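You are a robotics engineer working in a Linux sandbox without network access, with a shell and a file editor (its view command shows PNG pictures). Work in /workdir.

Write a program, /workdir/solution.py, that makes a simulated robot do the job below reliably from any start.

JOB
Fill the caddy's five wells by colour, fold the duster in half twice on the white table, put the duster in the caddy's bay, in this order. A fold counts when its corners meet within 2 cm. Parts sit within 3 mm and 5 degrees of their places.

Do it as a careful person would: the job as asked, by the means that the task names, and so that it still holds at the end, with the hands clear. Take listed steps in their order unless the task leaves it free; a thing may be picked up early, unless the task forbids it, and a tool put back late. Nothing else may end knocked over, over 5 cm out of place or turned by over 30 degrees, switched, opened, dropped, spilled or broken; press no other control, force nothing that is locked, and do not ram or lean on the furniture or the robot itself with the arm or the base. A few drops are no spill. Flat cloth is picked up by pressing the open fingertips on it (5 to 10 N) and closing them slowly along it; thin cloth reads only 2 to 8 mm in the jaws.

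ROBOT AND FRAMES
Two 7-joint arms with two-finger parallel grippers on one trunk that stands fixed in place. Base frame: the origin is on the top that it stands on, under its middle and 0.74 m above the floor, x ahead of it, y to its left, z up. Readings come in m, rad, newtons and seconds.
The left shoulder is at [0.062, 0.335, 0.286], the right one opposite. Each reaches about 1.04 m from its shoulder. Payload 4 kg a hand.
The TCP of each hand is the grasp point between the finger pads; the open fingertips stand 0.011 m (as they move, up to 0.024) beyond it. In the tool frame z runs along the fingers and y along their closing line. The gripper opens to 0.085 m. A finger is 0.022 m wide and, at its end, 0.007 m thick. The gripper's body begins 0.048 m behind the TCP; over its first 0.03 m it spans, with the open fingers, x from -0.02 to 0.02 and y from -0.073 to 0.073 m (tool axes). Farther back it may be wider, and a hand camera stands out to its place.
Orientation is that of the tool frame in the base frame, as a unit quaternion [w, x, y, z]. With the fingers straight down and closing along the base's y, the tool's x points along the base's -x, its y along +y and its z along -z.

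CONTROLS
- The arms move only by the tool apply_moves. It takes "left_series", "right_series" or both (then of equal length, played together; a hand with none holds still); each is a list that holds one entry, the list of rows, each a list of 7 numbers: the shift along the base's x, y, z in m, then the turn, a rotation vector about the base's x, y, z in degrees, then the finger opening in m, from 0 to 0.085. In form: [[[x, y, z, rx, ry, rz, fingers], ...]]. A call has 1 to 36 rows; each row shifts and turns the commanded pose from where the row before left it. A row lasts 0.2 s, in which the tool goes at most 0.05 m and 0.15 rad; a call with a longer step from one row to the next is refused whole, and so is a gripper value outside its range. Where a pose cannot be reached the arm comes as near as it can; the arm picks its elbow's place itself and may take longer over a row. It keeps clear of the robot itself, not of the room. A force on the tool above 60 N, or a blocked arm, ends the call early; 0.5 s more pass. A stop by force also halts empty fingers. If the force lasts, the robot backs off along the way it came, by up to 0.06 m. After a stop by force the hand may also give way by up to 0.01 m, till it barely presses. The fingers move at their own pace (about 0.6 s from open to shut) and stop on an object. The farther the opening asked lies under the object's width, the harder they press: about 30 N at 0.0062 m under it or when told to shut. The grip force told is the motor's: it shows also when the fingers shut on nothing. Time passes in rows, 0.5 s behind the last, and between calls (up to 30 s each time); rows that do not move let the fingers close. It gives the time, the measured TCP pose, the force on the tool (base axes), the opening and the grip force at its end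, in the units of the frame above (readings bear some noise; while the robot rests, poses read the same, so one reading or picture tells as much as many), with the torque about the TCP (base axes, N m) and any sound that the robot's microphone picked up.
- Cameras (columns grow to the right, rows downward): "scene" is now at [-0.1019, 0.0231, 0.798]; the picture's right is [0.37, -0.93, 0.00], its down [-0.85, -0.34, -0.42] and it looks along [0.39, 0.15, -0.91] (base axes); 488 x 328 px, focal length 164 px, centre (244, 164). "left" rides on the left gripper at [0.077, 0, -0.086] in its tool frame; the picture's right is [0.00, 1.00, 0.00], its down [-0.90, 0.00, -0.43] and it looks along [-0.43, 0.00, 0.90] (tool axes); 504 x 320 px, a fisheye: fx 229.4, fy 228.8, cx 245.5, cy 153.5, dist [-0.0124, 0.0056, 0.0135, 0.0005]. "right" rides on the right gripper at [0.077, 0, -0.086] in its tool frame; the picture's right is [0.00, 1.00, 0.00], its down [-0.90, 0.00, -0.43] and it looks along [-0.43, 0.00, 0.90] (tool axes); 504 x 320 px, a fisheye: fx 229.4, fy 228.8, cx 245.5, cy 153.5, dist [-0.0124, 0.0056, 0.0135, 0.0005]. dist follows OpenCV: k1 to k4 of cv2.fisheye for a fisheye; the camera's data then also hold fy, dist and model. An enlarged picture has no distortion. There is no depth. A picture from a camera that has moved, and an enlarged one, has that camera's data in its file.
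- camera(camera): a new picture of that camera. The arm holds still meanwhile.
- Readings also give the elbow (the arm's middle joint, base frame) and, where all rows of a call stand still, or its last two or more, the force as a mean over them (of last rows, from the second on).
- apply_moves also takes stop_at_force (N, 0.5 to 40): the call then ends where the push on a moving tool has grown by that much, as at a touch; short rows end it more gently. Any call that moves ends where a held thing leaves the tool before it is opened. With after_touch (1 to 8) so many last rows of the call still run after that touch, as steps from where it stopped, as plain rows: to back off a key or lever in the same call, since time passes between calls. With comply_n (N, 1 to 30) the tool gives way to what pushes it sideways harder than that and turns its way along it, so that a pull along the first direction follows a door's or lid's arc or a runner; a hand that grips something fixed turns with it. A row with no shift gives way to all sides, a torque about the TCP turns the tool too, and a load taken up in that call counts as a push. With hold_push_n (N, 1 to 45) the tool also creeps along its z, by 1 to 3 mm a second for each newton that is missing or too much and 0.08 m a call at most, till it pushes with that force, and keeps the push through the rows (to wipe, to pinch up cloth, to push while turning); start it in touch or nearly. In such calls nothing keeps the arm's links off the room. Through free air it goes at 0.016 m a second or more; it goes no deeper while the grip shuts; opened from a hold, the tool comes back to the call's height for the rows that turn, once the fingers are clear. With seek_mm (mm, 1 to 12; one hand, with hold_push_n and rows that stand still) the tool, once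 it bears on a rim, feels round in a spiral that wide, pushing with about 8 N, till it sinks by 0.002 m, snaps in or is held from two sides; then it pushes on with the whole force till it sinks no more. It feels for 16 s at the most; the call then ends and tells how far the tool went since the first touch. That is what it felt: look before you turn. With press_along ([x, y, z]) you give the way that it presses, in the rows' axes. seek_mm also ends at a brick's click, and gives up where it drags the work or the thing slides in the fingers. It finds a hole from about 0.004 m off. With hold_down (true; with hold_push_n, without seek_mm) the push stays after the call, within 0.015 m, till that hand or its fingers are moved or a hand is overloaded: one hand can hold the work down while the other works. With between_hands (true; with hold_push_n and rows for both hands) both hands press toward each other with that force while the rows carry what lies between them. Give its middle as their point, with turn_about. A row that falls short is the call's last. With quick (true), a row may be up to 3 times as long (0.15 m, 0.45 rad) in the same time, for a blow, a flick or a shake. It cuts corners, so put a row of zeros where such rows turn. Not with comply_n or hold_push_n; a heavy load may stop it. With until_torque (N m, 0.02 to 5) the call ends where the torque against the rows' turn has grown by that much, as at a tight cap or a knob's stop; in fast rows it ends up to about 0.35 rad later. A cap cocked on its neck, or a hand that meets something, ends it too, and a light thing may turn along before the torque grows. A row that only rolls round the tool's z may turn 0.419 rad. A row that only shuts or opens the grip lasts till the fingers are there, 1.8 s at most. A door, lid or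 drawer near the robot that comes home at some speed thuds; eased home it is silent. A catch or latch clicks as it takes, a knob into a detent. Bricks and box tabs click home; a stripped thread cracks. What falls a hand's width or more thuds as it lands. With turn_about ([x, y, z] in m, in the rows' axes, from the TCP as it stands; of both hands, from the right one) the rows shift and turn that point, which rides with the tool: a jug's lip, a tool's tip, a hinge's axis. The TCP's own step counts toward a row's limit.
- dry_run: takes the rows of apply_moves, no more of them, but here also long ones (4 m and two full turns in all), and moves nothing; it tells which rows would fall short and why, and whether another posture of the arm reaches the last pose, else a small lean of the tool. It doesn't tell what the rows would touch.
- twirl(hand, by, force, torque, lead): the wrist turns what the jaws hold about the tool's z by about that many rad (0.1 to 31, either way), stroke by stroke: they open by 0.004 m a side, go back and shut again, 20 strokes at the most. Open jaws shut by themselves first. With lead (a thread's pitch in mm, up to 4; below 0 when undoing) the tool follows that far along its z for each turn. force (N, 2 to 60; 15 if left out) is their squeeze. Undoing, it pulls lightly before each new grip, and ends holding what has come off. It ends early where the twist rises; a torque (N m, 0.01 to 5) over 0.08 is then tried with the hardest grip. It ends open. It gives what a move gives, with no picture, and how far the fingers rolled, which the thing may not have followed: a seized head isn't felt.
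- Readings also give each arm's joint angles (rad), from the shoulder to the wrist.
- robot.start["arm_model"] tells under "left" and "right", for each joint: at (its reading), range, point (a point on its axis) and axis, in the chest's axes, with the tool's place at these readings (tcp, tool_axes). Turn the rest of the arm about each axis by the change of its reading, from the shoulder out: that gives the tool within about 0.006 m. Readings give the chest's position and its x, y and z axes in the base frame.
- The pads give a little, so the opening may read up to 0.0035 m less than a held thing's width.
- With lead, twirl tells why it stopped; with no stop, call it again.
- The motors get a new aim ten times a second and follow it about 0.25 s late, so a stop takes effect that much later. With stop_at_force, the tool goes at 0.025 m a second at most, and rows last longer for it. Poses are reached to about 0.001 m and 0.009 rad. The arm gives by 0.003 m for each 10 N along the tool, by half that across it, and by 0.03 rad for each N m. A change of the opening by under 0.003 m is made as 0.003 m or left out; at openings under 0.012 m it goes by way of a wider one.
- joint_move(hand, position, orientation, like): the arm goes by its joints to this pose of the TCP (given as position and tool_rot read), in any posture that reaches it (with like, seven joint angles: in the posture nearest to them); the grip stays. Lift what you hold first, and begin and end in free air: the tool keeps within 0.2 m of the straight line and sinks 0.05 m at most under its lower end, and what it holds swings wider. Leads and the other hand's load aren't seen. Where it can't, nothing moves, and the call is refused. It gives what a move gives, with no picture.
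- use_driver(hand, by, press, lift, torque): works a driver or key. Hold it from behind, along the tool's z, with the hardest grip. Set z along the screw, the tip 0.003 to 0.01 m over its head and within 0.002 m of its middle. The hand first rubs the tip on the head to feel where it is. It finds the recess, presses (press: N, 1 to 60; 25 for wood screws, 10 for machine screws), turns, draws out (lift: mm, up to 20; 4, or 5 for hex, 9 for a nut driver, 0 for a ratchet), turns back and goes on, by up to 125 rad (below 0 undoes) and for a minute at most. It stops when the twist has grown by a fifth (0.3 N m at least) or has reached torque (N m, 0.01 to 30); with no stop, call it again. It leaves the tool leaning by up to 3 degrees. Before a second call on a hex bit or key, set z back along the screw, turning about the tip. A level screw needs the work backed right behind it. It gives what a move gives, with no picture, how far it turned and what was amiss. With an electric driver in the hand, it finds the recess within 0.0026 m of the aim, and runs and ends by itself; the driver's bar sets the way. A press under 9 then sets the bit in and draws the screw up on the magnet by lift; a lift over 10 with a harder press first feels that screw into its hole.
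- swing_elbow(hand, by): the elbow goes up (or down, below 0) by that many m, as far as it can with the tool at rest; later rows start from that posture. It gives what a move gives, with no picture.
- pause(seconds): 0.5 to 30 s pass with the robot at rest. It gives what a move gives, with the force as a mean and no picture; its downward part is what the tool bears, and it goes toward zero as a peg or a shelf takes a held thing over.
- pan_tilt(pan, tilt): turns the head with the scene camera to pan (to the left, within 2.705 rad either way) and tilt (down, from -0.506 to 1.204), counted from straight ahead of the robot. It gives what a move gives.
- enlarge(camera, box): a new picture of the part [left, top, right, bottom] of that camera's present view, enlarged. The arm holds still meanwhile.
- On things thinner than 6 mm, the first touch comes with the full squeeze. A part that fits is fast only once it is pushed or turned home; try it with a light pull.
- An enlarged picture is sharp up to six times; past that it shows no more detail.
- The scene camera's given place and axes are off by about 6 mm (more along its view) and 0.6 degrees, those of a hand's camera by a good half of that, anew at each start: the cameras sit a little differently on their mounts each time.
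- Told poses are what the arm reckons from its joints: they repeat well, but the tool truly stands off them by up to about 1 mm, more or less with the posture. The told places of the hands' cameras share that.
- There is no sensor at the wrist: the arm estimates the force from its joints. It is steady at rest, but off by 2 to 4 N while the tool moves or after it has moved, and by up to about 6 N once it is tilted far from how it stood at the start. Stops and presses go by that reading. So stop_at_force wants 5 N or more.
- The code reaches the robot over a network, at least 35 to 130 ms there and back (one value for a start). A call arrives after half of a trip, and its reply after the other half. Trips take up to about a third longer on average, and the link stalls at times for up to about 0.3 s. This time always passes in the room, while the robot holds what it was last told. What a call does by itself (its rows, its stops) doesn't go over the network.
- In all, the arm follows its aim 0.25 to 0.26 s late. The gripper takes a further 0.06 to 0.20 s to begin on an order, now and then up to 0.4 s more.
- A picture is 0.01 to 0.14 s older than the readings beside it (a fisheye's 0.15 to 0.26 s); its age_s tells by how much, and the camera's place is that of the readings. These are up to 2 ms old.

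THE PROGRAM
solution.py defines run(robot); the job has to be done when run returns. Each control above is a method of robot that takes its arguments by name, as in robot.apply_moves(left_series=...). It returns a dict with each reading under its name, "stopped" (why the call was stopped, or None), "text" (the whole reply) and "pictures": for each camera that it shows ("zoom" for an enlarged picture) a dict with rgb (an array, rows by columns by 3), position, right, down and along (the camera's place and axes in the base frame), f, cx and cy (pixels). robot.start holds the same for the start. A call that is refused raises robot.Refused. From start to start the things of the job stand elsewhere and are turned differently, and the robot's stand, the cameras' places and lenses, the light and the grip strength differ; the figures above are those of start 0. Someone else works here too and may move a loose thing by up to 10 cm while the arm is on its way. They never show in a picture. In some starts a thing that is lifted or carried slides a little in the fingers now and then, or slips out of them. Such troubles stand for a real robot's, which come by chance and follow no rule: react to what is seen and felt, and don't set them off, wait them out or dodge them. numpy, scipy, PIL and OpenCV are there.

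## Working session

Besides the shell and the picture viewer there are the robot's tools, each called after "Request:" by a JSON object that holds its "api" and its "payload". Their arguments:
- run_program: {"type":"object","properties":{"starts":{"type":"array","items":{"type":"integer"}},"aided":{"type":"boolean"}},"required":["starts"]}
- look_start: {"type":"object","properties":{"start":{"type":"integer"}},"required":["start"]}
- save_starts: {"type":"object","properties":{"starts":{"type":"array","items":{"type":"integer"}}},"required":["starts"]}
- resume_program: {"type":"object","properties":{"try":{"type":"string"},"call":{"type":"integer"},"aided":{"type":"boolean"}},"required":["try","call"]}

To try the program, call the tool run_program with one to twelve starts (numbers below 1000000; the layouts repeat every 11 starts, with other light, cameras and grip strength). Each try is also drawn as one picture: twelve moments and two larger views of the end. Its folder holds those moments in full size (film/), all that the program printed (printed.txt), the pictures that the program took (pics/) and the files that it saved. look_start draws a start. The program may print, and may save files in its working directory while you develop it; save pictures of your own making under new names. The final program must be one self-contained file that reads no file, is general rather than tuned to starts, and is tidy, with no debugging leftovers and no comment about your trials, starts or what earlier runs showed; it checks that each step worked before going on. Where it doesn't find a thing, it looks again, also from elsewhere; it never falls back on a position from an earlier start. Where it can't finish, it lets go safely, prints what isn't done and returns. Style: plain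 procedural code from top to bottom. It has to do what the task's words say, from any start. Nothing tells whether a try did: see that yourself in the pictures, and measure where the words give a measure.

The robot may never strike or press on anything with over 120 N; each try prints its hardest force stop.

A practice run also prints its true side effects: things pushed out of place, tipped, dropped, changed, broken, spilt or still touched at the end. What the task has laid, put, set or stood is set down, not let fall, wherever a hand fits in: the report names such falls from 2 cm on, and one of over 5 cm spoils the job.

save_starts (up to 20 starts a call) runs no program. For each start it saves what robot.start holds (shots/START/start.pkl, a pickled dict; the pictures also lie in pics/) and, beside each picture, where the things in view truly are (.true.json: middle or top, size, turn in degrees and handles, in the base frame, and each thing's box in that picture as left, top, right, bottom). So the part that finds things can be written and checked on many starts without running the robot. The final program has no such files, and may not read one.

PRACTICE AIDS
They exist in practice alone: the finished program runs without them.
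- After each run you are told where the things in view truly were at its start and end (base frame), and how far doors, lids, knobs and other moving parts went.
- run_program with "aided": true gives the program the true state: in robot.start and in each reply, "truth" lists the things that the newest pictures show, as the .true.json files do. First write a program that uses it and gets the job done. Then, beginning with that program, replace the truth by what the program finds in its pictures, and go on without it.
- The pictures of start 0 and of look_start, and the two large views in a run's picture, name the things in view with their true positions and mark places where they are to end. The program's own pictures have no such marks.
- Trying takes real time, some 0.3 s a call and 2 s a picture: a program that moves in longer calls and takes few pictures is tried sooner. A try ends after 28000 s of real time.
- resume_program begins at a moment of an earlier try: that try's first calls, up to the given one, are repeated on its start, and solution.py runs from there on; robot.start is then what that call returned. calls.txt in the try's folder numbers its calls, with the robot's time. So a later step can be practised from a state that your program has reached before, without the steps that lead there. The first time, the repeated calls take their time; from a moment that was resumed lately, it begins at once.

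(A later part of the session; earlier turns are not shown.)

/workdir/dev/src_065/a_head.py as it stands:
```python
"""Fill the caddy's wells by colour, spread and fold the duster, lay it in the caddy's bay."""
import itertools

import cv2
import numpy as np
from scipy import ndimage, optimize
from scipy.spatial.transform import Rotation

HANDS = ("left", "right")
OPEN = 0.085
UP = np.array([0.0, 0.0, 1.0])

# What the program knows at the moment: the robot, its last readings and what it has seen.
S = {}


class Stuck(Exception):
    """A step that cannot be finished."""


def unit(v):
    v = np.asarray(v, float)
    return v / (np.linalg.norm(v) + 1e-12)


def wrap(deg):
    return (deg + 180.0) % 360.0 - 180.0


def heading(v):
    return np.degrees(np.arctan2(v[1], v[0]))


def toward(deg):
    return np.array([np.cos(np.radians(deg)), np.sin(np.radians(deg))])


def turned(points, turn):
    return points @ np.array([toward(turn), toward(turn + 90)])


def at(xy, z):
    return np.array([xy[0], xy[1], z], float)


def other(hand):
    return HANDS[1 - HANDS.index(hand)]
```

```bash
cd /workdir; cat src/h_cloth.py
```

```text
# ---------------------------------------------------------------- pinching and laying cloth

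# Ways of laying hanging cloth. stops: how far before their end the hands pass, how high, and how far
# they are tipped ahead. The cloth ends from behind to ahead of the hands and half to either side.
KITE = dict(stops=((-0.37, 0.44, 0), (-0.35, 0.4, 0), (0, 0.05, 0)), behind=0.38, ahead=0.03, half=0.07, overhang=-0.06, ease=45)
SHEET = dict(stops=((-0.325, 0.345, 0), (-0.32, 0.322, 0), (-0.26, 0.28, 0), (-0.16, 0.172, 0), (-0.06, 0.072, 0), (0, 0.046, 0)),
             behind=0.294, ahead=0.015, half=0.155, overhang=0.1, ease=30)
FLAPPING = dict(SHEET, stops=((-0.325, 0.385, 0), (-0.322, 0.335, 0)) + SHEET["stops"][2:], ahead=0.04, ease=40)
STRIP = dict(stops=((-0.2, 0.2, 0), (-0.19, 0.175, 0), (-0.13, 0.145, 0), (-0.07, 0.1, 0), (-0.03, 0.05, 0), (0, 0.032, 0)),
             behind=0.15, ahead=0.01, half=0.155, overhang=0.05, ease=15)
PACK = dict(stops=((-0.23, 0.195, 20), (-0.22, 0.17, 20), (-0.16, 0.14, 25), (-0.1, 0.095, 35), (-0.06, 0.058, 40),
                   (-0.035, 0.041, 45), (0, 0.041, 45)), behind=0.155, ahead=0.01, half=0.08, overhang=0.05, ease=0)
EASINGS = np.array(sorted(itertools.product(range(-30, 31, 10), repeat=2), key=lambda tilt: np.hypot(*tilt)))
LEEWAY = 0.012 * toward(np.arange(0, 360, 90)).T  # how far from its planned place cloth may come to lie
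ONE_LAYER_RIDGE, TWO_LAYER_RIDGE, FOUR_LAYER_RIDGE = 0.0014, 0.0029, 0.0046  # the least that the jaws read on them
PINCH = 0.042  # the opening from which one layer is pinched
TIPS = 0.0225  # how far the half-shut fingertips stand beyond the TCP


def fingertips(pose):
    return pose[..., :2] + TIPS * axes_of(pose)[..., :2, 2]


def eased(hand, pose, most):
    """The pose, tilted about the fingertips as little as the arm needs, or None; on the table the jaws stay level."""
    tilts = EASINGS[(np.hypot(*EASINGS.T) <= most) & ((EASINGS[:, 1] == 0) | (pose[2] > 0.045))]
    poses = np.tile(pose, (len(tilts), 1))
    poses[:, 4:6] += tilts
    poses[:, :2] += fingertips(pose) - fingertips(poses)
    poses = poses[posture(hand, poses)[2] > 0.04][:12]
    good = poses[gap_to_robot(hand, poses) > 0.012] if len(poses) else poses
    return good[0] if len(good) else None


def passable(paths, things):
    """Whether the hands can follow the paths, clear of things and of each other."""
    return (all(fits(hand, poses, things, 0.0, 0.005) for hand, poses in paths.items())
            and (len(paths) < 2 or gap_between(paths).min() > 0.005))


def pinch_poses(hand, spot, closing, opening, slack=0, leans=(0,)):
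    """The poses in which the hand can pinch at spot, closing along that heading or slack beside it."""
    poses, things = [], obstacles(duster=False)
    for turn, off, lean in itertools.product((90, -90), sorted({-slack, 0, slack}), leans):
        pose = make_pose(spot, 0.025, closing + turn + off, lean, opening=opening)
        pose = eased(hand, wound(hand, changed(pose, spot - fingertips(pose))), 0 if lean else 20)
        if pose is not None and fits(hand, np.array([pose, changed(pose, z=0.1)]), things, 0.0):
            poses.append(pose)
    return poses


def pinch_choices(*pinches, slack=0, leans=(0,)):
    """All ways in which the hands can make the pinches (spot, closing, opening), one each."""
    choices = []
    for hands in itertools.permutations(HANDS, len(pinches)):
        poses = [pinch_poses(hand, *pinch, slack, leans) for hand, pinch in zip(hands, pinches)]
        choices += [dict(zip(hands, choice)) for choice in itertools.product(*poses)]
    return [grips for grips in choices if len(grips) < 2 or gap_between(grips).min() > 0.015]


def jaw_line(pose, closing):
    """The way along which the jaws close, taken in the sense of the heading closing."""
    way = toward(pose[3] + 90)
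    return way * np.sign(way @ toward(closing))


def carried(grips, place, turn, way, tilt, ease):
    """The grips moved as one, their middle to place, turned and tipped; None if they can't get there.

    In the air the wrists lean apart where they would come too close to each other.
    """
    middle = np.mean([pose[:3] for pose in grips.values()], axis=0)
    turning = tipping(way, tilt) @ Rotation.from_euler("z", turn, degrees=True).as_matrix()
    for splay in (0, 12, 24) if ease and place[2] > 0.06 else (0,):
        moved = {}
        for hand, pose in grips.items():
            new = oriented(changed(pose, (0, 0, 0, turn), opening=0.0), turning @ axes_of(pose))
            new[:3] = place + turning @ (pose[:3] - middle)
            leaning = oriented(new, tipping(unit(new[:2] - place[:2]), splay) @ axes_of(new)) if splay else new
            moved[hand] = eased(hand, changed(leaning, fingertips(new) - fingertips(leaning)), ease)
            if moved[hand] is None:
                return None
        if len(moved) < 2 or gap_between(moved).min() > 0.012:
            return moved
    return None


def spanned(grips, span):
    """The grips of both hands, moved apart until their fingertips are span from each other."""
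    apart = fingertips(grips["left"]) - fingertips(grips["right"])
    shift = (unit(apart) * span - apart) / 2
    return {"left": changed(grips["left"], shift), "right": changed(grips["right"], -shift)}


def in_cloths_way():
    """What the cloth has to keep clear of on the table, as rows (x, y, radius)."""
    things = obstacles(duster=False)
    return np.vstack([robot_feet(), things[:, :3] + np.outer(things[:, 3] > 0.1, [0, 0, 0.03])])


def places_to_lay(lay, way):
    """Where the hands may end so that the cloth lies on the open table, and what each place costs."""
    things = in_cloths_way()[:, None]
    middles = np.array(list(itertools.product(np.arange(0.15, 0.5, 0.012), np.arange(-0.24, 0.25, 0.03))))
    ends = middles + way * (lay["behind"] - lay["ahead"]) / 2
    along, across = (things[..., :2] - ends) @ way, np.abs((things[..., :2] - ends) @ left_of(way))
    good = np.ones(len(ends), bool)
    for behind, gap, overhang in ((lay["behind"], 0.02, -0.016), (-lay["stops"][0][0], 0.0, lay["overhang"])):
        beyond = np.maximum(np.maximum(-behind - along, along - lay["ahead"]), 0)
        good &= (np.hypot(beyond, np.maximum(across - lay["half"], 0)) - things[..., 2]).min(0) > gap
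        good &= ends[:, 0] + max(way[0] * lay["ahead"], -way[0] * behind) + lay["half"] * abs(way[1]) < S["edge"] + overhang
    return ends[good], np.linalg.norm(middles[good] - [min(S["edge"] - 0.175, 0.4), 0], axis=1)


def plan_lay(choices, leads, lay, liked, suits=lambda stop, way: True):
    """Picks grips among the choices and the stops by which they lay the cloth on the table, or None.

    leads are the headings, as the cloth is held now, that may go first; liked(grips) are the best to lay along;
    suits(last stop, way) tells whether the work can go on from where the cloth would then lie.
    """
    options = []
    for direction in range(-180, 180, 15):
        ends, costs = places_to_lay(lay, toward(direction))
        for grips, lead in itertools.product(choices, leads):
            turn = wrap(direction - lead)
            winding = max(abs(pose[3] - bearing(hand, pose)) + 2 * abs(pose[4]) for hand, pose in grips.items())
            cost = 0.0004 * abs(turn) + 0.0002 * winding + 0.002 * np.abs(wrap(direction - np.array(liked(grips)))).min()
            options += [(cost + extra, grips, turn, toward(direction), end) for end, extra in zip(ends, costs)]
    things, top, failures = obstacles(duster=False), lay["stops"][0][1], collections.Counter()
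    for cost, grips, turn, way, end in sorted(options, key=lambda option: option[0]):
        if failures[id(grips), turn] > 15 or sum(failures.values()) > 1200:
            continue
        stops = []
        for back, z, tilt in lay["stops"][::-1]:
            stops.insert(0, carried(grips, at(end + back * way, z), turn, way, tilt, lay["ease"]))
            if stops[0] is None:
                break
        else:
            middle = np.mean([pose[:3] for pose in grips.values()], axis=0)
            heights = [top] if np.linalg.norm(middle[:2] - bay_frame()[0]) < 0.15 else [min(top, 0.3), top / 2]
            lifts = (carried(grips, at(middle, max(middle[2], z)), 0, way, 0, lay["ease"]) for z in heights)
            stops.insert(0, next((lift for lift in lifts if lift), None))
            if stops[0] is not None and not suits(stops[-1], way):
                continue
            if stops[0] is not None and passable(together(grips, stops, 0.05), things):
                trace("plan", cost, turn, way.round(2), end, {hand: pose[3:6] for hand, pose in grips.items()})
                return {"grips": grips, "stops": stops, "way": way, "turn": turn}
        failures[id(grips), turn] += 1
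    trace("no plan", len(choices), len(options))
    return None


def holding(*hands):
    return all(S["aim"][hand][6] == 0 and width(hand) > 0.0006 for hand in hands)


def touch(grips, seen):
    """Sets the fingertips on the cloth in the poses, if it still lies as seen; tells whether they stand there."""
    if not travel_together({hand: changed(pose, z=0.085) for hand, pose in grips.items()}, 0.1, obstacles(duster=False)):
        return False
    if seen and not unmoved(seen):
        return False
    come_down(grips)
    return True


def come_down(grips):
    move_together({hand: changed(pose, z=0.045) for hand, pose in grips.items()})
    for hand in grips:
        move(hand, changed(S["aim"][hand], z=0.005), step=0.004, stop_at_force=5)


def shut_on_cloth(grips, push, drifts):
    """Shuts the pressed fingers slowly along the cloth while the hands drift."""
    starts, shares = dict(S["aim"]), [1, 1, 0.85, 0.7, 0.55, 0.4, 0.25, 0]
    for _ in range(2):
        play({hand: np.array([changed(starts[hand], drifts[hand] * (1 - share) if drifts else (), S["aim"][hand][2], pose[6] * share)
                              for share in shares]) for hand, pose in grips.items()}, hold_push_n=push, press_along=[0, 0, -1])
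        if not S["now"]["stopped"]:
            break
        shares = np.linspace(min(1, max(width(hand) / pose[6] for hand, pose in grips.items())), 0, 4)
    rest()
    trace("pinched", [(hand, round(float(measured(hand)[2]), 4), width(hand)) for hand in grips], push)


def pinch(grips, seen, push, drifts=None):
    """Pinches the cloth in the poses, if it still lies as seen, harder where the jaws come up empty; tells whether they hold it."""
    if not touch(grips, seen):
        return False
    empty = grips
    for tries in range(3):
        if tries:
            move_together({hand: changed(S["aim"][hand], z=0.036, opening=0.012) for hand in empty},
                          {hand: changed(pose, z=0.05) for hand, pose in empty.items()})
            come_down(empty)
        shut_on_cloth(empty, push + 4 * tries, drifts)
        empty = {hand: pose for hand, pose in grips.items() if width(hand) < ONE_LAYER_RIDGE}
        if not empty:
            break
    return holding(*grips)


def spread_fingers(shifts, opening, push):
    """Opens the pressed fingers on the cloth while the hands shift, and lifts them off."""
    shares = np.append([0] * 5, np.linspace(0, 1, 17))
    play({hand: np.array([changed(S["aim"][hand], share * shift, opening=max(S["aim"][hand][6], share * opening)) for share in shares])
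          for hand, shift in shifts.items()}, hold_push_n=push, press_along=[0, 0, -1])
    move_together({hand: changed(S["aim"][hand], z=0.08) for hand in shifts})


def unpinch(outs, opening, back=0.0):
    """Sets pinches down, backing off by that much, and spreads them flat: the finger on the side of out draws away."""
    move_together({hand: changed(S["aim"][hand], -back * out, z=0.032) for hand, out in outs.items()}, step=0.005)
    spread_fingers({hand: (opening / 2 + back) * out for hand, out in outs.items()}, opening, 9)


def effort(grips):
    return sum(np.abs(pose - S["aim"][hand])[:6] @ [300, 300, 0, 1, 3, 3] for hand, pose in grips.items())


def iron(seen, corners):
    """Smooths out what pinches have left in corners: pressed fingers spread along each diagonal, then across it.

    Tells whether the hands could get at the corners.
    """
    for inset, turn, slide in ((0.066, 0, 0.036), (0.036, 90, 0.0)):
        spots = [(corner["tip"] + inset * corner["inward"], heading(corner["inward"]) + turn, 0.08) for corner in corners]
        choices = pinch_choices(*spots, slack=20)
        if not choices:
            return bool(turn)
        grips = {hand: changed(pose, opening=0.004) for hand, pose in min(choices, key=effort).items()}
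        if not touch(grips, None if turn else seen):
            break
        spread_fingers({hand: -slide * corner["inward"] for hand, corner in zip(grips, corners)}, 0.08, 10)
    return True


def uncurl(seen, corners):
    """Takes the curl out of corners: each is pinched along its diagonal and spread flat again.

    Tells whether the hands could get at the corners.
    """
    spots = [(corner["tip"] + (0.019 + PINCH / 2) * corner["inward"], heading(corner["inward"]), PINCH) for corner in corners]
    choices = pinch_choices(*spots) or pinch_choices(*spots, slack=20)
    if not choices:
        return False
    grips = min(choices, key=effort)
    inward = {hand: jaw_line(pose, spot[1]) for (hand, pose), spot in zip(grips.items(), spots)}
    if touch(grips, seen):
        shut_on_cloth(grips, 7, {hand: PINCH / 2 * way for hand, way in inward.items()})
        spread_fingers({hand: -0.0275 * way for hand, way in inward.items()}, 0.055, 7)
        S["uncurled"] += [corner["tip"] for corner in corners]
    return True


def treat(seen, corners, treatment):
    """Treats two of the corners at once, or else one; tells whether the hands could get at any."""
    return any(treatment(seen, list(some)) for count in (2, 1) for some in itertools.combinations(corners, count))


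def slide(seen, corners, suits):
    """Slides the folded duster under pressed fingers to the nearest place whose corners suit; gives its turn, or None."""
    middle, things = corners.mean(0), in_cloths_way()

    def moved(place, turn, share=1.0):
        return middle + share * (place - middle) + turned(corners - middle, share * turn)

    def clear(tips):
        return tips[:, 0].max() < S["edge"] - 0.015 and all(
            (to_segment(things[:, :2], a, b) - things[:, 2]).min() > 0 for a, b in zip(tips, np.roll(tips, 1, axis=0)))

    places = np.array(list(itertools.product(np.arange(0.2, 0.5, 0.02), np.arange(-0.21, 0.28, 0.03))))
    for place, turn in sorted(itertools.product(places, range(-180, 180, 15)),
                              key=lambda goal: np.linalg.norm(goal[0] - middle) + 0.001 * abs(goal[1])):
        if not (all(clear(moved(place, turn, share)) for share in (1, 0.8, 0.6))
                and all(suits(moved(place, turn) + shift) for shift in LEEWAY)):
            continue
        for hand in sorted(HANDS, key=lambda hand: abs(np.linalg.norm(S["shoulder"][hand][:2] - (place + middle) / 2) - 0.42)):
            yaw = heading((place + middle) / 2 - S["shoulder"][hand][:2])
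            start, end = make_pose(middle, 0.02, yaw - turn / 2, opening=0.08), make_pose(place, 0.02, yaw + turn / 2, opening=0.08)
            if passable({hand: line(start, end)}, obstacles(duster=False)):
                trace("slide", hand, middle, place, turn)
                if not touch({hand: start}, seen):
                    return 0
                start = S["aim"][hand]
                play({hand: np.vstack([start, line(start, changed(end, z=start[2]), 0.012, 5.5)])}, hold_push_n=5, press_along=[0, 0, -1])
                move(hand, changed(S["aim"][hand], z=0.09))
                return S["aim"][hand][3] - start[3]
    return None


def follow(plan):
    """Lifts the cloth and lays it by the plan; tells whether it is still held at the end."""
    for stops, step in ((plan["stops"][:2], 0.025), (plan["stops"][2:], 0.018)):
        for _ in range(2):
            arrived = move_together(*stops, step=step)
            hindered = S["now"]["stopped"] and "left the tool" not in S["now"]["stopped"]
            rest()
            trace("laid", arrived, [width(hand) for hand in plan["grips"]], [(S["aim"][hand] - stops[-1][hand]).round(3) for hand in plan["grips"]] if not arrived else "")
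            if hindered or not holding(*plan["grips"]):
                return False
            if arrived:
                break
            stops = stops[-1:]
    S["laid by"] = [pose[:2] for pose in plan["stops"][-1].values()]
    return all(np.abs(S["aim"][hand] - pose)[:3].max() < 0.03 for hand, pose in plan["stops"][-1].items())


def let_go(*hands, opening=0.022):
    """Opens the jaws, draws the fingers off the cloth and lifts the hands."""
    play({hand: np.array([changed(S["aim"][hand], opening=max(opening, S["aim"][hand][6]))] * 3) for hand in hands})
    off = {hand: changed(S["aim"][hand], -0.025 * axes_of(S["aim"][hand])[:, 2]) for hand in hands}
    move_together(off, {hand: changed(pose, (0, 0, 0.045)) for hand, pose in off.items()})


def kite_headings(grips):
    return [90 if "left" in grips else -90]


def put_down():
    """Gets the duster out of the hands, laid on the table, and the arms out of the way."""
    rest()
    held = sorted((hand for hand in HANDS if holding(hand)), key=lambda hand: S["aim"][hand][0])
    for hand in HANDS:
        now = S["aim"][hand]
        if hand not in held[:1] and now[2] < 0.35:
            let_go(hand)
        elif hand not in held[:1]:
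            grip(hand, 0.03)
    if held:
        hand = held[0]
        if S["aim"][hand][2] > 0.07:
            park(other(hand))
            plan = plan_lay([{hand: S["aim"][hand]}], range(0, 360, 45), KITE, kite_headings)
            if plan is None or not follow(plan):
                move(hand, changed(S["aim"][hand], z=0.06), stop_at_force=10)
        let_go(hand)
    park(*HANDS)
```

```bash
cd /workdir; cat src/i_fold.py src/z_run.py
```

```text
# ---------------------------------------------------------------- spreading the duster
# A site is a place to pinch: its spot, the heading from the outer finger to the inner one, which stays
# where it is, the turn that lines the pinch up afterwards, and whether it takes a corner.


def end_site(seen, run, sign, angle):
    """The site nearest to a stretch of hem's first (sign 1) or last end (-1) that closes at angle to the hem, or None."""
    points, ways, free = run["points"][::sign], sign * run["ways"][::sign], run["free"][::sign]
    tips = [corner["tip"] for corner in seen["corners"] if corner["clear"] > 0.8 and np.linalg.norm(corner["tip"] - points[0]) < 0.035
            and corner["inward"] @ toward(heading(ways[0]) + 45 * sign) > 0.9]
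    extra = int(np.linalg.norm(points[0] - tips[0]) / PACE) if tips else 0
    if tips:
        points = np.vstack([np.linspace(tips[0], points[0], extra, endpoint=False), points])
        ways, free = np.pad(ways, ((extra, 0), (0, 0)), "edge"), np.pad(free, (extra, 0), "edge")
    along, inward = PINCH * toward(angle)
    count = int(along / PACE)
    for k in range(8 if tips else 5, len(points) - count - 4):
        if free[k - 4:k + count + 5].min() > 0.025 + inward:
            way, closing = ways[k + count // 2], heading(ways[k + count // 2]) + sign * angle
            return {"spot": points[k] + 0.015 * sign * left_of(way) + PINCH / 2 * toward(closing), "closing": closing, "way": way,
                    "corner": bool(tips) and k < 12, "start": (k - extra) * PACE, "used": along + 0.011 * inward / PINCH, "angle": angle}
    return None


def hem_holds(seen, runs):
    """Pairs of sites on one stretch of hem, with the span of cloth between them, the most promising first."""
    holds = []
    for run in runs:
        ends = ([end_site(seen, run, sign, angle) for angle in (0, 20, 45)] for sign in (1, -1))
        for a, b in itertools.product(*([site for site in sites if site] for sites in ends)):
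            length, chord = len(run["points"]) * PACE - a["start"] - b["start"], b["spot"] - a["spot"]
            span = min(length - a["used"] - b["used"] - 0.006, np.linalg.norm(chord) + 0.01)
            merit = length + sum(0.08 * site["corner"] - 0.0003 * abs(site["angle"] - S["variant"] * site["corner"]) for site in (a, b))
            if span > (0.115 if a["corner"] or b["corner"] else 0.15):
                sites = [dict(site, twist=wrap(heading(sign * chord) - heading(site["way"]))) for site, sign in ((a, 1), (b, -1))]
                holds.append((merit, sites, span))
    return [hold[1:] for hold in sorted(holds, key=lambda hold: -hold[0])]


def rim_holds(seen, corners):
    """Pairs of sites at one of the corners and far from it on the duster's rim, with the span of cloth between them."""
    inner, shade = (ndimage.distance_transform_edt(seen["patch"]) * FINE > 0.012) * 1.0, ndimage.gaussian_filter(seen["shade"], 1)
    holds = []
    for (rank, corner), length in itertools.product(enumerate(corners), (0.24, 0.21)):
        first, offs = corner["tip"] + 0.022 * corner["inward"], np.arange(-60, 61, 2)
        rays = first + np.arange(0.03, length, 0.002)[:, None, None] * toward(heading(corner["inward"]) + offs).T
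        shades = read_map(seen, shade, rays)
        offs = offs[(read_map(seen, inner, rays).min(0) > 0.5) & (np.abs(shades[2:] - shades[:-2]).max(0) < 0.16)]
        for off, order in ((offs[0], 1), (offs[-1], -1)) if len(offs) else ():
            closing = heading(corner["inward"]) + off
            sites = [{"spot": first + PINCH / 2 * toward(closing), "closing": closing, "corner": True, "twist": 0},
                     {"spot": first + (length - PINCH / 2) * toward(closing), "closing": closing + 180, "corner": False, "twist": 0}]
            holds.append((length - 0.002 * off * order - 0.1 * rank, sites[::order], length - 2 * PINCH - 0.006))
    return [hold[1:] for hold in sorted(holds, key=lambda hold: -hold[0])]


def clear_corners(seen):
    """The corners that show well enough to be pinched, the best first."""
    return sorted((corner for corner in seen["corners"] if corner["clear"] > 0.85 and corner["depth"] > 0.04),
                  key=lambda corner: -corner["clear"] - 0.15 * corner["bare"] - 4 * min(corner["depth"], 0.06))


def ends_of(seen):
    """The two ends of the duster as it lies, where its corners tend to be, the more pointed one first."""
    cloth, outline = seen["places"][seen["patch"]], outline_of(seen)[0][::4]
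    apart = np.linalg.norm(outline[:, None] - outline, axis=2)
    tips = outline[list(np.unravel_index(np.argmax(apart), apart.shape))]
    near = [cloth[np.linalg.norm(cloth - tip, axis=1) < 0.07] for tip in tips]
    return [{"tip": tips[k], "inward": unit(near[k].mean(0) - tips[k]), "depth": 0.056, "bare": 1.0}
            for k in np.argsort([len(points) for points in near])]


def near_any(corner, spots):
    return any(np.linalg.norm(corner["tip"] - spot) < 0.08 for spot in spots)


def single_sites(seen, runs):
    """Sites by which one hand can draw the duster out: corners and ends, then hem, then the cloth round its middle."""
    corners = sorted(clear_corners(seen) + ends_of(seen), key=lambda corner: corner["bare"] < 0.6 or near_any(corner, S["laid by"]))
    sites = [{"spot": corner["tip"] + min(0.04, corner["depth"] - 0.016) * corner["inward"], "closing": heading(corner["inward"]),
              "corner": True, "end": "clear" not in corner} for corner in corners]
    ends = [end_site(seen, run, sign, 0) for run in sorted(runs, key=lambda run: -len(run["points"])) for sign in (1, -1)]
    sites += sorted((site for site in ends if site), key=lambda site: not site["corner"])
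    cloth = seen["places"][ndimage.binary_erosion(seen["patch"], iterations=12)]
    middle = cloth.mean(0)
    long, short = np.linalg.svd(cloth[::20] - middle, full_matrices=False)[2]
    for way in (long, -long, short, -short):
        spot = cloth[np.argmin(np.linalg.norm(cloth - middle - 0.7 * ((cloth - middle) @ way).max() * way, axis=1))]
        sites += [{"spot": spot, "closing": heading(-way) + turn, "corner": False} for turn in (90, 0)]
    return [dict(site, twist=0) for site in sites]


def tried(sites):
    """Whether these sites have been tried in vain since the duster was last laid."""
    return any(len(earlier) == len(sites) and all(np.linalg.norm(a["spot"] - b["spot"]) < 0.01 and abs(wrap(a["closing"] - b["closing"])) < 20
                                                  for a, b in zip(earlier, sites)) for earlier in S["tried"])


def lay_by(seen, sites, span=None):
    """Pinches the duster at one or two sites, lets it hang and draws it out on the table; tells if there was a way to try."""
    def as_held(grips):
        held = {hand: changed(pose, (*PINCH / 2 * jaw_line(pose, site["closing"]), 0, site["twist"]), opening=0.0)
                for (hand, pose), site in zip(grips.items(), sites)}
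        return spanned(held, span) if span else held

    if not span:
        lay, leads, liked = KITE, [heading(sites[0]["spot"] - seen["places"][seen["patch"]].mean(0))], kite_headings
    else:
        lay, leads, liked = FLAPPING, [heading(sites[1]["spot"] - sites[0]["spot"]) - 90], lambda grips: [0, 180]
        if all(site["corner"] for site in sites):
            inset = 0.015 + PINCH * np.sin(np.radians(min(site["angle"] for site in sites)))
            lay = dict(SHEET, ahead=inset, behind=SIDE - inset)
    for slack, leans in ((0, (0,)), (20, (0,)), (0, (-20, 0, 20)))[:4 - len(sites)]:
        choices = pinch_choices(*((site["spot"], site["closing"], PINCH) for site in sites), slack=slack, leans=leans)
        choices = [(grips, as_held(grips)) for grips in choices]
        choices = [(grips, held) for grips, held in choices if not span or gap_between(held).min() > 0.012]
        plan = plan_lay([held for _, held in choices], leads, lay, liked) if choices else None
        if plan:
            break
    else:
        return False
    grips = next(grips for grips, held in choices if held is plan["grips"])
    inward = {hand: jaw_line(pose, site["closing"]) for (hand, pose), site in zip(grips.items(), sites)}
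    trace("sites", [(site["spot"].round(3).tolist(), round(site["closing"]), site.get("angle", "e" if site.get("end") else "r" if span else None), site["corner"], round(site["twist"])) for site in sites], span, slack, leans)
    S["tried"].append(sites)
    if pinch(grips, seen, 10, {hand: PINCH / 2 * way for hand, way in inward.items()}):
        S["shares"] = S["shares"] + [share_open(seen)] if span else []
        S["uncurled"] = []
        if follow(plan):
            S["tried"].clear()
    at_corner = [hand for hand, site in zip(grips, sites) if site["corner"] and holding(hand) and S["aim"][hand][2] < 0.06]
    others = [hand for hand in grips if hand not in at_corner and S["aim"][hand][2] < 0.06]
    if others:
        move_together({hand: changed(S["aim"][hand], z=min(S["aim"][hand][2], 0.038)) for hand in others})
        let_go(*others, opening=0.03)
    if at_corner:
        unpinch({hand: -turned(inward[hand], S["aim"][hand][3] - grips[hand][3]) for hand in at_corner}, 0.07, 0.012)
        S["uncurled"] += [S["aim"][hand][:2] for hand in at_corner]
    return True


def spread(seen):
    """Makes one move toward a flat duster: by two places on its rim while that opens it further, else by one."""
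    runs, shares, ends = hem_runs(seen), S["shares"] + [share_open(seen)], ends_of(seen)
    patience = 5 if shares[-1] > 0.85 else 3
    holds = []
    if len(shares) <= patience or max(shares[-patience:]) > max(shares[:-patience]) + 0.03:
        corners = [corner for corner in clear_corners(seen) if corner["bare"] > 0.6]
        if np.linalg.norm(ends[0]["tip"] - ends[1]["tip"]) > 0.35:
            corners += [end for end in ends if not near_any(end, [corner["tip"] for corner in corners])]
        corners.sort(key=lambda corner: not near_any(corner, S["laid by"]))
        holds = hem_holds(seen, runs)[:9] + (rim_holds(seen, corners)[:8] if shares[-1] > 0.3 else [])
    holds += [([site], None) for site in single_sites(seen, runs)]
    if not any(lay_by(seen, *hold) for hold in holds if not tried(hold[0])):
        if not S["tried"]:
            raise Stuck("the duster can't be pinched where it lies")
        S["tried"].clear()


# ---------------------------------------------------------------- folding the duster

def plan_first_fold(seen):
    """The plan to lift a flat duster by the middles of two facing edges and lay it doubled, or None."""
    def leaves_room(stop, way):
        middle, half = np.mean([pose[:2] for pose in stop.values()], axis=0) + 0.01 * way, SIDE / 2 * left_of(way)
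        strip = middle + np.array([-half, half, half - SIDE / 2 * way, -half - SIDE / 2 * way])
        return all(crease_choices(strip + shift) for shift in LEEWAY)

    for a, b in creases_of(seen):
        leads = heading(b["spot"] - a["spot"]) + np.array([90, -90])
        choices = pinch_choices(*((edge["spot"] + 0.016 * edge["inward"], leads[0], 0.04) for edge in (a, b)))
        plan = plan_lay(choices, leads, STRIP, lambda grips: [180], leaves_room)
        if plan:
            return dict(plan, stops=[spanned(stop, SIDE - 0.035) for stop in plan["stops"]])
    return None


def first_fold(seen, plan):
    """Makes the first fold; gives the way that its back faces, or None."""
    if pinch(plan["grips"], seen, 7) and follow(plan):
        let_go(*HANDS)
        S["uncurled"] = []
        return {"way": plan["way"]}
    return None


def open_corners(seen, corners):
    """The two corners of the doubled duster at which its own corners lie, judged."""
    return [judged(seen, corners[k], unit(unit(corners[k - 1] - corners[k]) + unit(corners[k - 3] - corners[k]))) for k in (2, 3)]


def crease_choices(corners):
    """All ways in which the hands can pinch the doubled duster at the middles of its folded and its open edge."""
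    back, front = (corners[0] + corners[1]) / 2, (corners[2] + corners[3]) / 2
    out, along = unit(back - front), heading(corners[1] - corners[0] + corners[2] - corners[3])
    return pinch_choices((back - 0.0095 * out, along, 0.05), (front + 0.017 * out, along, 0.05), leans=(8,))


def plan_second_fold(corners):
    choices = crease_choices(corners)
    return plan_lay(choices, heading(corners[1] - corners[0]) + np.array([0, 180]), PACK, lambda grips: [90, -90]) if choices else None


def second_fold(seen, corners, plan, push):
    """Pinches both layers at the middles of the doubled duster's long edges and lays it fourfold.

    Gives the way that its back faces and which of the back's corners is the closed one, or None.
    """
    if not (pinch(plan["grips"], seen, push) and min(width(hand) for hand in HANDS) > TWO_LAYER_RIDGE):
        if all(S["aim"][hand][2] < 0.045 for hand in HANDS):
            spread_fingers({hand: np.zeros(2) for hand in HANDS}, 0.07, 9)
        return None
    if not follow(plan):
        return None
    let_go(*HANDS)
    middle = np.mean([S["aim"][hand][:2] for hand in HANDS], axis=0)
    away = carried(plan["grips"], at(middle - 0.06 * plan["way"], 0.2), plan["turn"], plan["way"], 10, 0)
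    move_together(away or plan["stops"][1], step=0.04)
    return {"way": plan["way"], "closed": int(turned(corners[1] - corners[0], plan["turn"]) @ plan["way"] < 0)}


def neat(seen, way, folds):
    """The corners of the duster, its back facing way, if it lies neatly folded that many times; else None."""
    corners = folded_corners(seen, way)
    if corners is None:
        return None
    sides = sides_of(corners)
    trace("neat", folds, sides, share_open(seen))
    over = sides - np.array([SIDE / folds, SIDE / 2] * 2)
    return corners if -0.025 < over.min() and over.max() < 0.02 else None


# ---------------------------------------------------------------- into the bay

# The hand's way along a diagonal of the bay: how far past its middle, how high, and how far it is tipped ahead.
INTO_BAY = ((-0.11, 0.2, 0), (-0.11, 0.155, 0), (-0.075, 0.125, 0), (-0.025, 0.09, -10), (-0.003, 0.072, -25),
            (-0.002, 0.05, -25), (0.005, 0.04, 0))


def stops_in_bay(pose, out):
    """The way and the stops by which the hand, holding the pack in pose with its free corners toward out, lays it in the bay."""
    hand, (middle, (along, away)) = S["near"], bay_frame()
    for way in (unit(along - away), unit(-along - away), unit(along + away), unit(away - along)):
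        turn = wound(hand, make_pose(middle, 0.1, pose[3] + heading(way) - heading(out)))[3] - pose[3]
        upright = {hand: make_pose(pose, pose[2], pose[3])}
        stops = [carried(upright, at(middle + ahead * way, z), turn, way, tilt, 30) for ahead, z, tilt in INTO_BAY]
        if None not in stops:
            opened = {hand: changed(stops[-1][hand], OPEN / 2 * way, z=0.06, opening=OPEN)}
            if passable(together(stops[0], stops[1:]), obstacles(duster=False)) and passable(together(stops[-1], [opened]), obstacles(duster=False)):
                return way, stops
    return None, None


def plan_into_bay(corners, closed):
    """The pinch through all four layers, just inside the pack's free corners, from which it can be laid in the bay; or None."""
    tip = corners[closed - 2]
    out = unit(tip - corners[closed])
    options = []
    for pose in pinch_poses(S["near"], tip - 0.068 * out, heading(out), 0.08):
        way, stops = stops_in_bay(pose, out)
        if stops:
            last = stops[-1][S["near"]]
            options.append((abs(last[3] - pose[3]) + 3 * abs(last[4]) + 200 * (way @ bay_frame()[1][1] > 0), {"pose": pose, "out": out}))
    return min(options, key=lambda option: option[0])[1] if options else None


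def put_in_bay(seen, plan, push):
    """Carries the pack by its free corners to the bay and lays it in; gives the way that they face, or None."""
    hand, out = S["near"], plan["out"]
    if not pinch({hand: plan["pose"]}, seen, push):
        return None
    held = S["aim"][hand]
    move(hand, changed(held, -0.005 * out, z=0.06), step=0.012)
    rest(1.0)
    trace("raised", width(hand))
    if width(hand) < FOUR_LAYER_RIDGE:
        move(hand, changed(held, z=0.04), step=0.012)
        unpinch({hand: out}, OPEN)
        return None
    move_together(carried({hand: held}, at(held[:2] - 0.06 * out, 0.2), 0, out, 0, 30), step=0.015)
    for _ in range(3):
        (way, stops), before, things = stops_in_bay(plan["pose"], out), bay_frame()[0], obstacles(duster=False)
        things[:, 2] += 0.07 * (things[:, 3] < 0.5)
        if not (stops and holding(hand) and travel(hand, stops[0][hand], load=0.16, least=0.2, step=0.025, things=things)):
            return None
        rest()
        trace("over the bay", way, width(hand), stops[-1][hand])
        if not follow_caddy(look(hand)) or np.linalg.norm(bay_frame()[0] - before) < 0.005:
            break
    if not (holding(hand) and move_together(*stops[1:], step=0.015)):
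        return None
    unpinch({hand: way}, OPEN)
    return {"way": way}


def see_in_bay():
    """Maps the duster in the bay with the near hand's camera."""
    hand = S["near"]
    if not any(view(hand, at(bay_frame()[0], 0), distance, 10, (0, 30, -30, 60, -60)) for distance in (0.33, 0.42)):
        raise Stuck("the duster can't be checked in the bay")
    follow_caddy(look(hand))
    middle = bay_frame()[0]
    return map_duster(look(hand, around(middle, 0.17)), around(middle, 0.14)[:, :2], 0.012)


def lies_in_bay(seen, way):
    """Whether the duster lies folded within the bay's walls, its free corners toward way."""
    middle, axes = bay_frame()
    inside = np.all(np.abs((seen["places"][seen["patch"]] - middle) @ axes.T) < BAY / 2 + 0.005, axis=1)
    trace("in bay", inside.mean(), (seen["places"][seen["patch"]].mean(0) - middle) @ axes.T)
    return seen["patch"].any() and neat(seen, way, 2) is not None and inside.mean() > 0.98


def flattened(seen, own, folds):
    """Irons or uncurls those of the duster's own corners that need it; tells whether there were any."""
    rough = [corner for corner in own if corner["lies"] == "rough"]
    if folds == 0 and (len(own) < 4 or any(corner["lies"] == "hidden" for corner in own)):
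        return False
    if folds == 0 and S["ironings"] < 2 and treat(seen, rough, iron):
        S["ironings"] += 1
        return True
    return treat(seen, [corner for corner in (rough if folds else own) if not near_any(corner, S["uncurled"])], uncurl)


def fold_duster():
    S.update({"heap": np.zeros((0, 4)), "tried": [], "shares": [], "laid by": [], "uncurled": [], "ironings": 0})
    folds, laid, push = 0, None, 15
    for _ in range(120):
        put_down()
        seen = see_duster(0.002 + 0.003 * folds)
        corners = neat(seen, laid["way"], folds) if folds else None
        folds = 0 if corners is None else folds
        own = sheet_corners(seen) if folds == 0 else open_corners(seen, corners) if folds == 1 else []
        trace("round", folds, share_open(seen), [corner["lies"] for corner in own])
        if flattened(seen, own, folds):
            continue
        if folds == 0:
            plan = plan_first_fold(seen) if [corner["lies"] for corner in own] == ["flat"] * 4 else None
            if plan is None:
                spread(seen)
                S["ironings"] = 0
                continue
        else:
            planner = plan_second_fold if folds == 1 else lambda tips: plan_into_bay(tips, laid["closed"])
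            plan = planner(corners)
            if plan is None:
                turn = slide(seen, corners, planner)
                if turn is None:
                    raise Stuck("the arms have no room to go on with the folded duster")
                laid["way"] = turned(laid["way"], turn)
                continue
        trace("fold", folds + 1)
        done = first_fold(seen, plan) if folds == 0 else second_fold(seen, corners, plan, push) if folds == 1 else put_in_bay(seen, plan, push)
        push = 15 if done else min(push + 4, 27)
        if done:
            folds, laid, S["shares"] = folds + 1, done, []
        if folds == 3:
            seen = see_in_bay()
            if lies_in_bay(seen, laid["way"]):
                put_down()
                return
            folds = 0
            if seen["patch"].any():
                spread(seen)
    raise Stuck("the duster is not folded and in the bay")
# ---------------------------------------------------------------- the job

def begin(robot):
    start = robot.start
    S.clear()
    S.update(robot=robot, now=start, aim={}, shoulder={}, lens={}, white={}, wells={}, loose={}, filled=set(),
             mount={camera: np.zeros(6) for camera in HANDS + ("scene",)},
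             tall=np.zeros((0, 4)), heap=np.zeros((0, 4)))
    S["ruled out"] = []
    for hand in HANDS:
        joints = np.array(start["arm_model"][hand]["point"]) + start["chest position"]
        S["shoulder"][hand] = at(joints[0], joints[1, 2])
        S["aim"][hand] = make_pose((0, 0), 0, 0)
        resync(hand)
        S["lens"][hand] = prepare(start["pictures"][hand], hand)
        S["lens"][hand].update(tcp=np.array(start[hand + "_position"]), tool=measured_axes(hand))
    S["white"].clear()


def run(robot):
    begin(robot)
    try:
        for hand in HANDS:
            now = S["aim"][hand]
            move(hand, changed(now, z=0.39))
            if abs(S["now"][hand + "_joint angles"][2]) > 0.5:
                move(hand, changed(now, (min(0, 0.38 - now[0]), 0), z=0.41))
                unwind(hand)
            park(hand)
        S["now"] = robot.pan_tilt(pan=0.0, tilt=1.2)
        S["lens"]["scene"] = look("scene")
        table = look("scene", [[x, y, 0] for x in (-0.2, 0.8) for y in (-0.75, 0.75)])
        survey_table(table)
        locate_caddy()
        trace("wells", S["wells"])
        calibrate_on_wells()
        trace("wells", S["wells"], S["mount"][S["near"]])
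        survey(PARTS)
        calibrate_on_parts()
        survey_table(table)
        fill_wells()
        park(S["near"])
        dump("wells")
        fold_duster()
    except Stuck as trouble:
        print("Not done:", trouble)
```

```bash
cd /workdir; cat src/a_head.py src/g_duster.py
```

```text
"""Fill the caddy's wells by colour, spread and fold the duster, lay it in the caddy's bay."""
import collections
import itertools

import cv2
import numpy as np
from scipy import ndimage, optimize
from scipy.spatial.transform import Rotation

HANDS = ("left", "right")
OPEN = 0.085
UP = np.array([0.0, 0.0, 1.0])

# What the program knows at the moment: the robot, its last readings and what it has seen.
S = {}


class Stuck(Exception):
    """A step that cannot be finished."""


def unit(v):
    v = np.asarray(v, float)
    return v / (np.linalg.norm(v) + 1e-12)


def wrap(deg):
    return (deg + 180.0) % 360.0 - 180.0


def heading(v):
    return np.degrees(np.arctan2(v[1], v[0]))


def toward(deg):
    return np.array([np.cos(np.radians(deg)), np.sin(np.radians(deg))])


def turned(points, turn):
    return points @ np.array([toward(turn), toward(turn + 90)])


def at(xy, z):
    return np.array([xy[0], xy[1], z], float)


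def other(hand):
    return HANDS[1 - HANDS.index(hand)]


# ---------------------------------------------------------------- seeing the duster

SIDE = 0.309
FINE = 0.001
PACE = 0.002  # from one point of a stretch of hem to the next


def left_of(way):
    return np.array([-way[1], way[0]])


def duster_patch(pic, places, z):
    """Which of the places belong to the largest orange patch on the table."""
    orange = (from_above(pic, colour_map(pic, "orange"), places, z) > 0.5) & (places[..., 0] < S["edge"] + 0.01)
    labels, count = ndimage.label(orange)
    if not count:
        return orange
    return ndimage.binary_fill_holes(labels == 1 + np.argmax(np.bincount(labels[orange])[1:]))


def map_duster(pic, spots, z):
    """What the picture shows round the spots, seen from above: places, the duster's patch and its shade."""
    low, high = spots.min(0) - 0.04, spots.max(0) + 0.04
    places = np.dstack(np.meshgrid(np.arange(low[0], high[0], FINE), np.arange(low[1], high[1], FINE), indexing="ij"))
    shade = np.log(from_above(pic, pic["balanced"][..., 1], places, z, 1.0) + 0.02).astype(np.float32)
    seen = {"pic": pic, "places": places, "patch": duster_patch(pic, places, z), "shade": shade}
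    return dict(seen, corners=find_corners(seen))


def see_duster(z=0.002):
    """Maps the duster with the head's camera, or with a hand's where that can't see it."""
    for hand, place in [("scene", None)] + [(h, (0.2, y)) for y in (0, 0.3, -0.3) for h in HANDS]:
        if hand == "scene" or view(hand, at(place, 0), 0.45, 10, (0, 40, -40)):
            wide = look(hand, [[x, y, 0] for x in (-0.15, 0.65) for y in (-0.6, 0.6)] if hand == "scene" else None)
            spots = MAP[duster_patch(wide, MAP, z)]
            if len(spots) > 50:
                close = look(hand, [around(spot, 0.03, z, z) for spot in spots[::5]])
                return map_duster(close, spots, z)
    raise Stuck("the duster was not found on the table")


def nudged(image, shift):
    """The map as seen shift (in cells) further on."""
    return cv2.warpAffine(image, np.array([[1, 0, -shift[1]], [0, 1, -shift[0]]], float), image.shape[::-1],
                          borderMode=cv2.BORDER_REPLICATE)


def along_line(image, way, first, last):
    """The map's mean from first to last cells along way."""
    steps = np.arange(first, last + 1, 2)
    return sum(nudged(image, way * step) for step in steps) / len(steps)


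def read_map(seen, image, spots):
    return ndimage.map_coordinates(image, np.moveaxis((spots - seen["places"][0, 0]) / FINE, -1, 0), order=1, mode="nearest")


def free_depth(seen, tip, inward):
    """How far in from a corner's tip the cloth lies smooth."""
    depths = np.arange(0.018, 0.08, 0.002)
    spots = tip + depths[:, None, None] * inward + np.linspace(-0.006, 0.006, 5)[:, None] * left_of(inward)
    shade = read_map(seen, ndimage.gaussian_filter(seen["shade"], 1.5), spots)
    rough = ((np.abs(shade - np.median(shade[:4])) > 0.2) | (read_map(seen, seen["patch"] * 1.0, spots) < 0.5)).any(1)
    return depths[np.argmax(rough)] if rough.any() else depths[-1]


def find_corners(seen):
    """The duster's corners that show, where two dark hems end at a right angle, the clearest first."""
    shade, patch = ndimage.gaussian_filter(seen["shade"], 0.8), seen["patch"].astype(np.float32)
    turns = np.arange(0, 360, 10)
    arms = np.zeros((2, len(turns)) + patch.shape, np.float32)
    for k, turn in enumerate(turns):
        way = toward(turn)
        across = left_of(way) * 5.5
        inner, outer = nudged(shade, across) - shade, nudged(shade, -across) - shade
        hem = np.clip(np.minimum(np.minimum(inner, outer + 0.08), 0.95 - inner) / 0.28, 0, 1) * patch * nudged(patch, across)
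        for side, sign in enumerate((1, -1)):
            beyond = along_line(hem, sign * way, -15, -7)
            arms[side, (k + side * 18) % 36] = along_line(hem, sign * way, 7, 25) - 0.5 * beyond
    scores = np.array([np.minimum(arms[0], np.roll(arms[1], -spread, axis=0)) - 0.04 * abs(spread - 9) for spread in (8, 9, 10)])
    best = scores.max((0, 1))
    corners = []
    for i, j in np.argwhere((best == ndimage.maximum_filter(best, 21)) & (best > 0.45)):
        spread, k = np.unravel_index(np.argmax(scores[:, :, i, j]), scores.shape[:2])
        inward = toward(turns[k] + 40 + 5 * spread)
        tip = seen["places"][i, j] - 0.0035 * inward
        outside = np.round([i, j] + 11 * toward(heading(inward) + np.array([-110, 110, 180])).T).astype(int)
        bare = 1 - patch[tuple(np.clip(outside, 0, np.array(patch.shape) - 1).T)].mean()
        if all(np.linalg.norm(tip - corner["tip"]) > 0.01 for corner in corners):
            corners.append({"tip": tip, "inward": inward, "clear": best[i, j], "bare": bare, "depth": free_depth(seen, tip, inward)})
    return sorted(corners, key=lambda corner: -corner["clear"])


def outline_of(seen):
    """The points of the duster's outline, the way into the cloth at each, and which lie on the dark hem."""
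    contours, _ = cv2.findContours(seen["patch"].astype(np.uint8), cv2.RETR_EXTERNAL, cv2.CHAIN_APPROX_NONE)
    outline = seen["places"][0, 0] + max(contours, key=len)[:, 0, ::-1] * FINE
    inward = toward(heading((np.roll(outline, -8, axis=0) - np.roll(outline, 8, axis=0)).T) + 90).T
    shades = [read_map(seen, seen["shade"], outline + depth * inward) for depth in (0.002, 0.01)]
    return outline, inward, ndimage.median_filter(shades[1] - shades[0], 9, mode="wrap") > 0.22


def hem_runs(seen):
    """The unbroken stretches of hem on the duster's outline, anticlockwise: points, ways along, and how far in it lies smooth."""
    outline = ndimage.gaussian_filter1d(outline_of(seen)[0], 2, axis=0, mode="wrap")
    length = np.append(0, np.cumsum(np.linalg.norm(np.diff(outline, axis=0), axis=1)))
    points = np.array([np.interp(np.arange(0, length[-1], PACE), length, column) for column in outline.T]).T
    ways = toward(heading((np.roll(points, -3, axis=0) - np.roll(points, 3, axis=0)).T)).T
    spots = points + np.arange(72)[:, None, None] * FINE * left_of(ways.T).T
    shade = read_map(seen, ndimage.gaussian_filter(seen["shade"], 0.6), spots)
    step = (shade[5:11] - shade[1:7] - np.abs(shade[9:15] - shade[5:11])).max(0)
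    crossed = np.median(np.abs(np.roll(shade, 1, axis=1) - np.roll(shade, -1, axis=1))[8:16], axis=0) > 0.14
    bent = np.sum(np.roll(ways, 7, axis=0) * np.roll(ways, -7, axis=0), axis=1) < 0.62
    good = ndimage.median_filter(step > 0.17, 11, mode="wrap") & ~crossed & ~bent
    rough = (np.abs(shade[12:] - shade[9:-3]) > 0.16) | (read_map(seen, seen["patch"] * 1.0, spots[12:]) < 0.5)
    free = (10 + np.where(rough.any(0), rough.argmax(0), len(rough))) * FINE
    order = np.roll(np.arange(len(good)), -np.argmin(good))
    labels, count = ndimage.label(good[order])
    runs = [order[labels == k + 1] for k in range(count)]
    return [{"points": points[run], "ways": ways[run], "free": free[run]} for run in runs if len(run) > 20]


def four_corners(seen, hemmed=False):
    """Where the sides of a four-sided patch meet, anticlockwise: the tip and the ways to the next and the last corner.

    With hemmed, only the hem counts as a side. A corner whose sides don't show is None.
    """
    outline, inward, hem = outline_of(seen)
    box = cv2.boxPoints(cv2.minAreaRect((outline * 1000).astype(np.float32))).astype(float) / 1000
    box = box[np.argsort(heading((box - box.mean(0)).T))]
    corners = []
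    for k, rough in enumerate(box):
        sides, lines = [box[k - 3] - rough, box[k - 1] - rough], []
        for side, across in (sides, sides[::-1]):
            along, off = (outline - rough) @ unit(side), (outline - rough) @ unit(across)
            near = (along > 0.025) & (along < 0.48 * np.linalg.norm(side)) & (off < 0.045) & (inward @ unit(across) > 0.9)
            points = outline[near & (hem | (not hemmed))]
            if len(points) > 0.14 * np.linalg.norm(side) / FINE:
                fit = cv2.fitLine((points * 1000).astype(np.float32), cv2.DIST_HUBER, 0, 0.01, 0.01).ravel().astype(float)
                lines.append((fit[:2] * np.sign(fit[:2] @ side), fit[2:] / 1000))
        if len(lines) < 2 or abs(lines[0][0] @ lines[1][0]) > 0.4:
            corners.append(None)
            continue
        tip = np.linalg.solve([left_of(way) for way, _ in lines], [left_of(way) @ point for way, point in lines])
        corners.append({"tip": tip, "ways": [way for way, _ in lines]})
    return corners


def judged(seen, tip, inward):
    """The corner that belongs at tip, with how it lies: flat, rough, or hidden under the cloth."""
    near = [(np.linalg.norm(corner["tip"] - tip), corner["clear"], corner["inward"] @ inward) for corner in seen["corners"]]
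    outline, _, hem = outline_of(seen)
    apart = np.linalg.norm(outline - tip, axis=1)
    if any(off < 0.012 and clear > 0.9 and square_on > 0.9 for off, clear, square_on in near):
        lies = "flat"
    elif (any(off < 0.09 and clear > 0.8 or off < 0.007 for off, clear, _ in near)
          or hem[apart < apart.min() + 0.012].mean() > 0.8):
        lies = "rough"
    else:
        lies = "hidden"
    return {"tip": tip, "inward": inward, "lies": lies}


def sheet_corners(seen):
    """The judged corners of a duster that lies nearly open, as far as their hems show."""
    corners = four_corners(seen, hemmed=True) if share_open(seen) > 0.85 else []
    return [judged(seen, corner["tip"], unit(sum(corner["ways"]))) for corner in corners if corner]


def edge_middles(seen):
    """For each edge of a duster that lies nearly flat, its middle and the way in from there, or None.

    The middle is measured from each corner from which the hem runs smooth, with no second layer near.
    """
    outline, inward, hem = outline_of(seen)
    corners, middles = four_corners(seen, hemmed=True), []
    shade, steps = ndimage.gaussian_filter(seen["shade"], 2), np.arange(0.075, 0.246, 0.004)
    for k in range(4):
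        marks = []
        for corner, side in ((corners[k], 0), (corners[k - 3], 1)):
            if corner is not None:
                way = corner["ways"][side]
                spots, across = corner["tip"] + steps[:, None] * way, left_of(way) * (1 - 2 * side)
                half = spots[steps < 0.19]
                if (read_map(seen, seen["patch"] * 1.0, spots + 0.02 * across).min() > 0.5
                        and np.linalg.norm(half[:, None] - outline[hem], axis=2).min(1).max() < 0.009
                        and np.ptp(read_map(seen, shade, half + 0.018 * across)) < 0.3):
                    marks.append(corner["tip"] + SIDE / 2 * way)
        if not marks or np.linalg.norm(marks[0] - marks[-1]) > 0.018:
            middles.append(None)
            continue
        near = np.argsort(np.linalg.norm(outline - np.mean(marks, axis=0), axis=1))[:30]
        middles.append({"spot": outline[near].mean(0), "inward": unit(inward[near].mean(0)), "marks": len(marks)})
    return middles


def creases_of(seen):
    """The pairs of facing edge middles by which the duster can be folded, the surest first."""
    middles = edge_middles(seen)
    pairs = [(a, b) for a, b in zip(middles, middles[2:])
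             if a and b and 0.28 < np.linalg.norm(a["spot"] - b["spot"]) < 0.32 and a["inward"] @ b["inward"] < -0.95]
    return sorted(pairs, key=lambda pair: abs(pair[0]["inward"][0]) - pair[0]["marks"] - pair[1]["marks"])


def sides_of(corners):
    return np.linalg.norm(np.roll(corners, -1, axis=0) - corners, axis=1)


def share_open(seen):
    return seen["patch"].sum() * (FINE / SIDE) ** 2


def unmoved(seen):
    """Whether the head's camera shows no cloth beside the place where the duster was seen."""
    if seen["pic"]["camera"] != "scene":
        return True
    spots = seen["places"][seen["patch"]][::400]
    places = square(spots.mean(0), 0.33, 0.002)
    pic = look("scene", [around(spot, 0.07) for spot in spots])
    now, before = (from_above(p, colour_map(p, "orange"), places, 0.002) > 0.5 for p in (pic, seen["pic"]))
    value = from_above(pic, pic["hsv"][..., 2], places, 0.002)
    now &= value > 0.5 * np.median(value[before])
    new = now & ~ndimage.binary_dilation(before, iterations=2) & (places[..., 0] < S["edge"] - 0.005)
    new &= ndimage.binary_propagation(now & before, mask=now)
    trace("unmoved", new.sum(), now.sum())
    return new.sum() < 60


def folded_corners(seen, way):
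    """The corners of the folded duster, anticlockwise, first the two of the side that faces way; None if it isn't four-sided."""
    corners = four_corners(seen)
    if None in corners:
        return None
    tips = np.array([corner["tip"] for corner in corners])
    return np.roll(tips, -np.argmax((tips + np.roll(tips, -1, axis=0)) @ way), axis=0)
```

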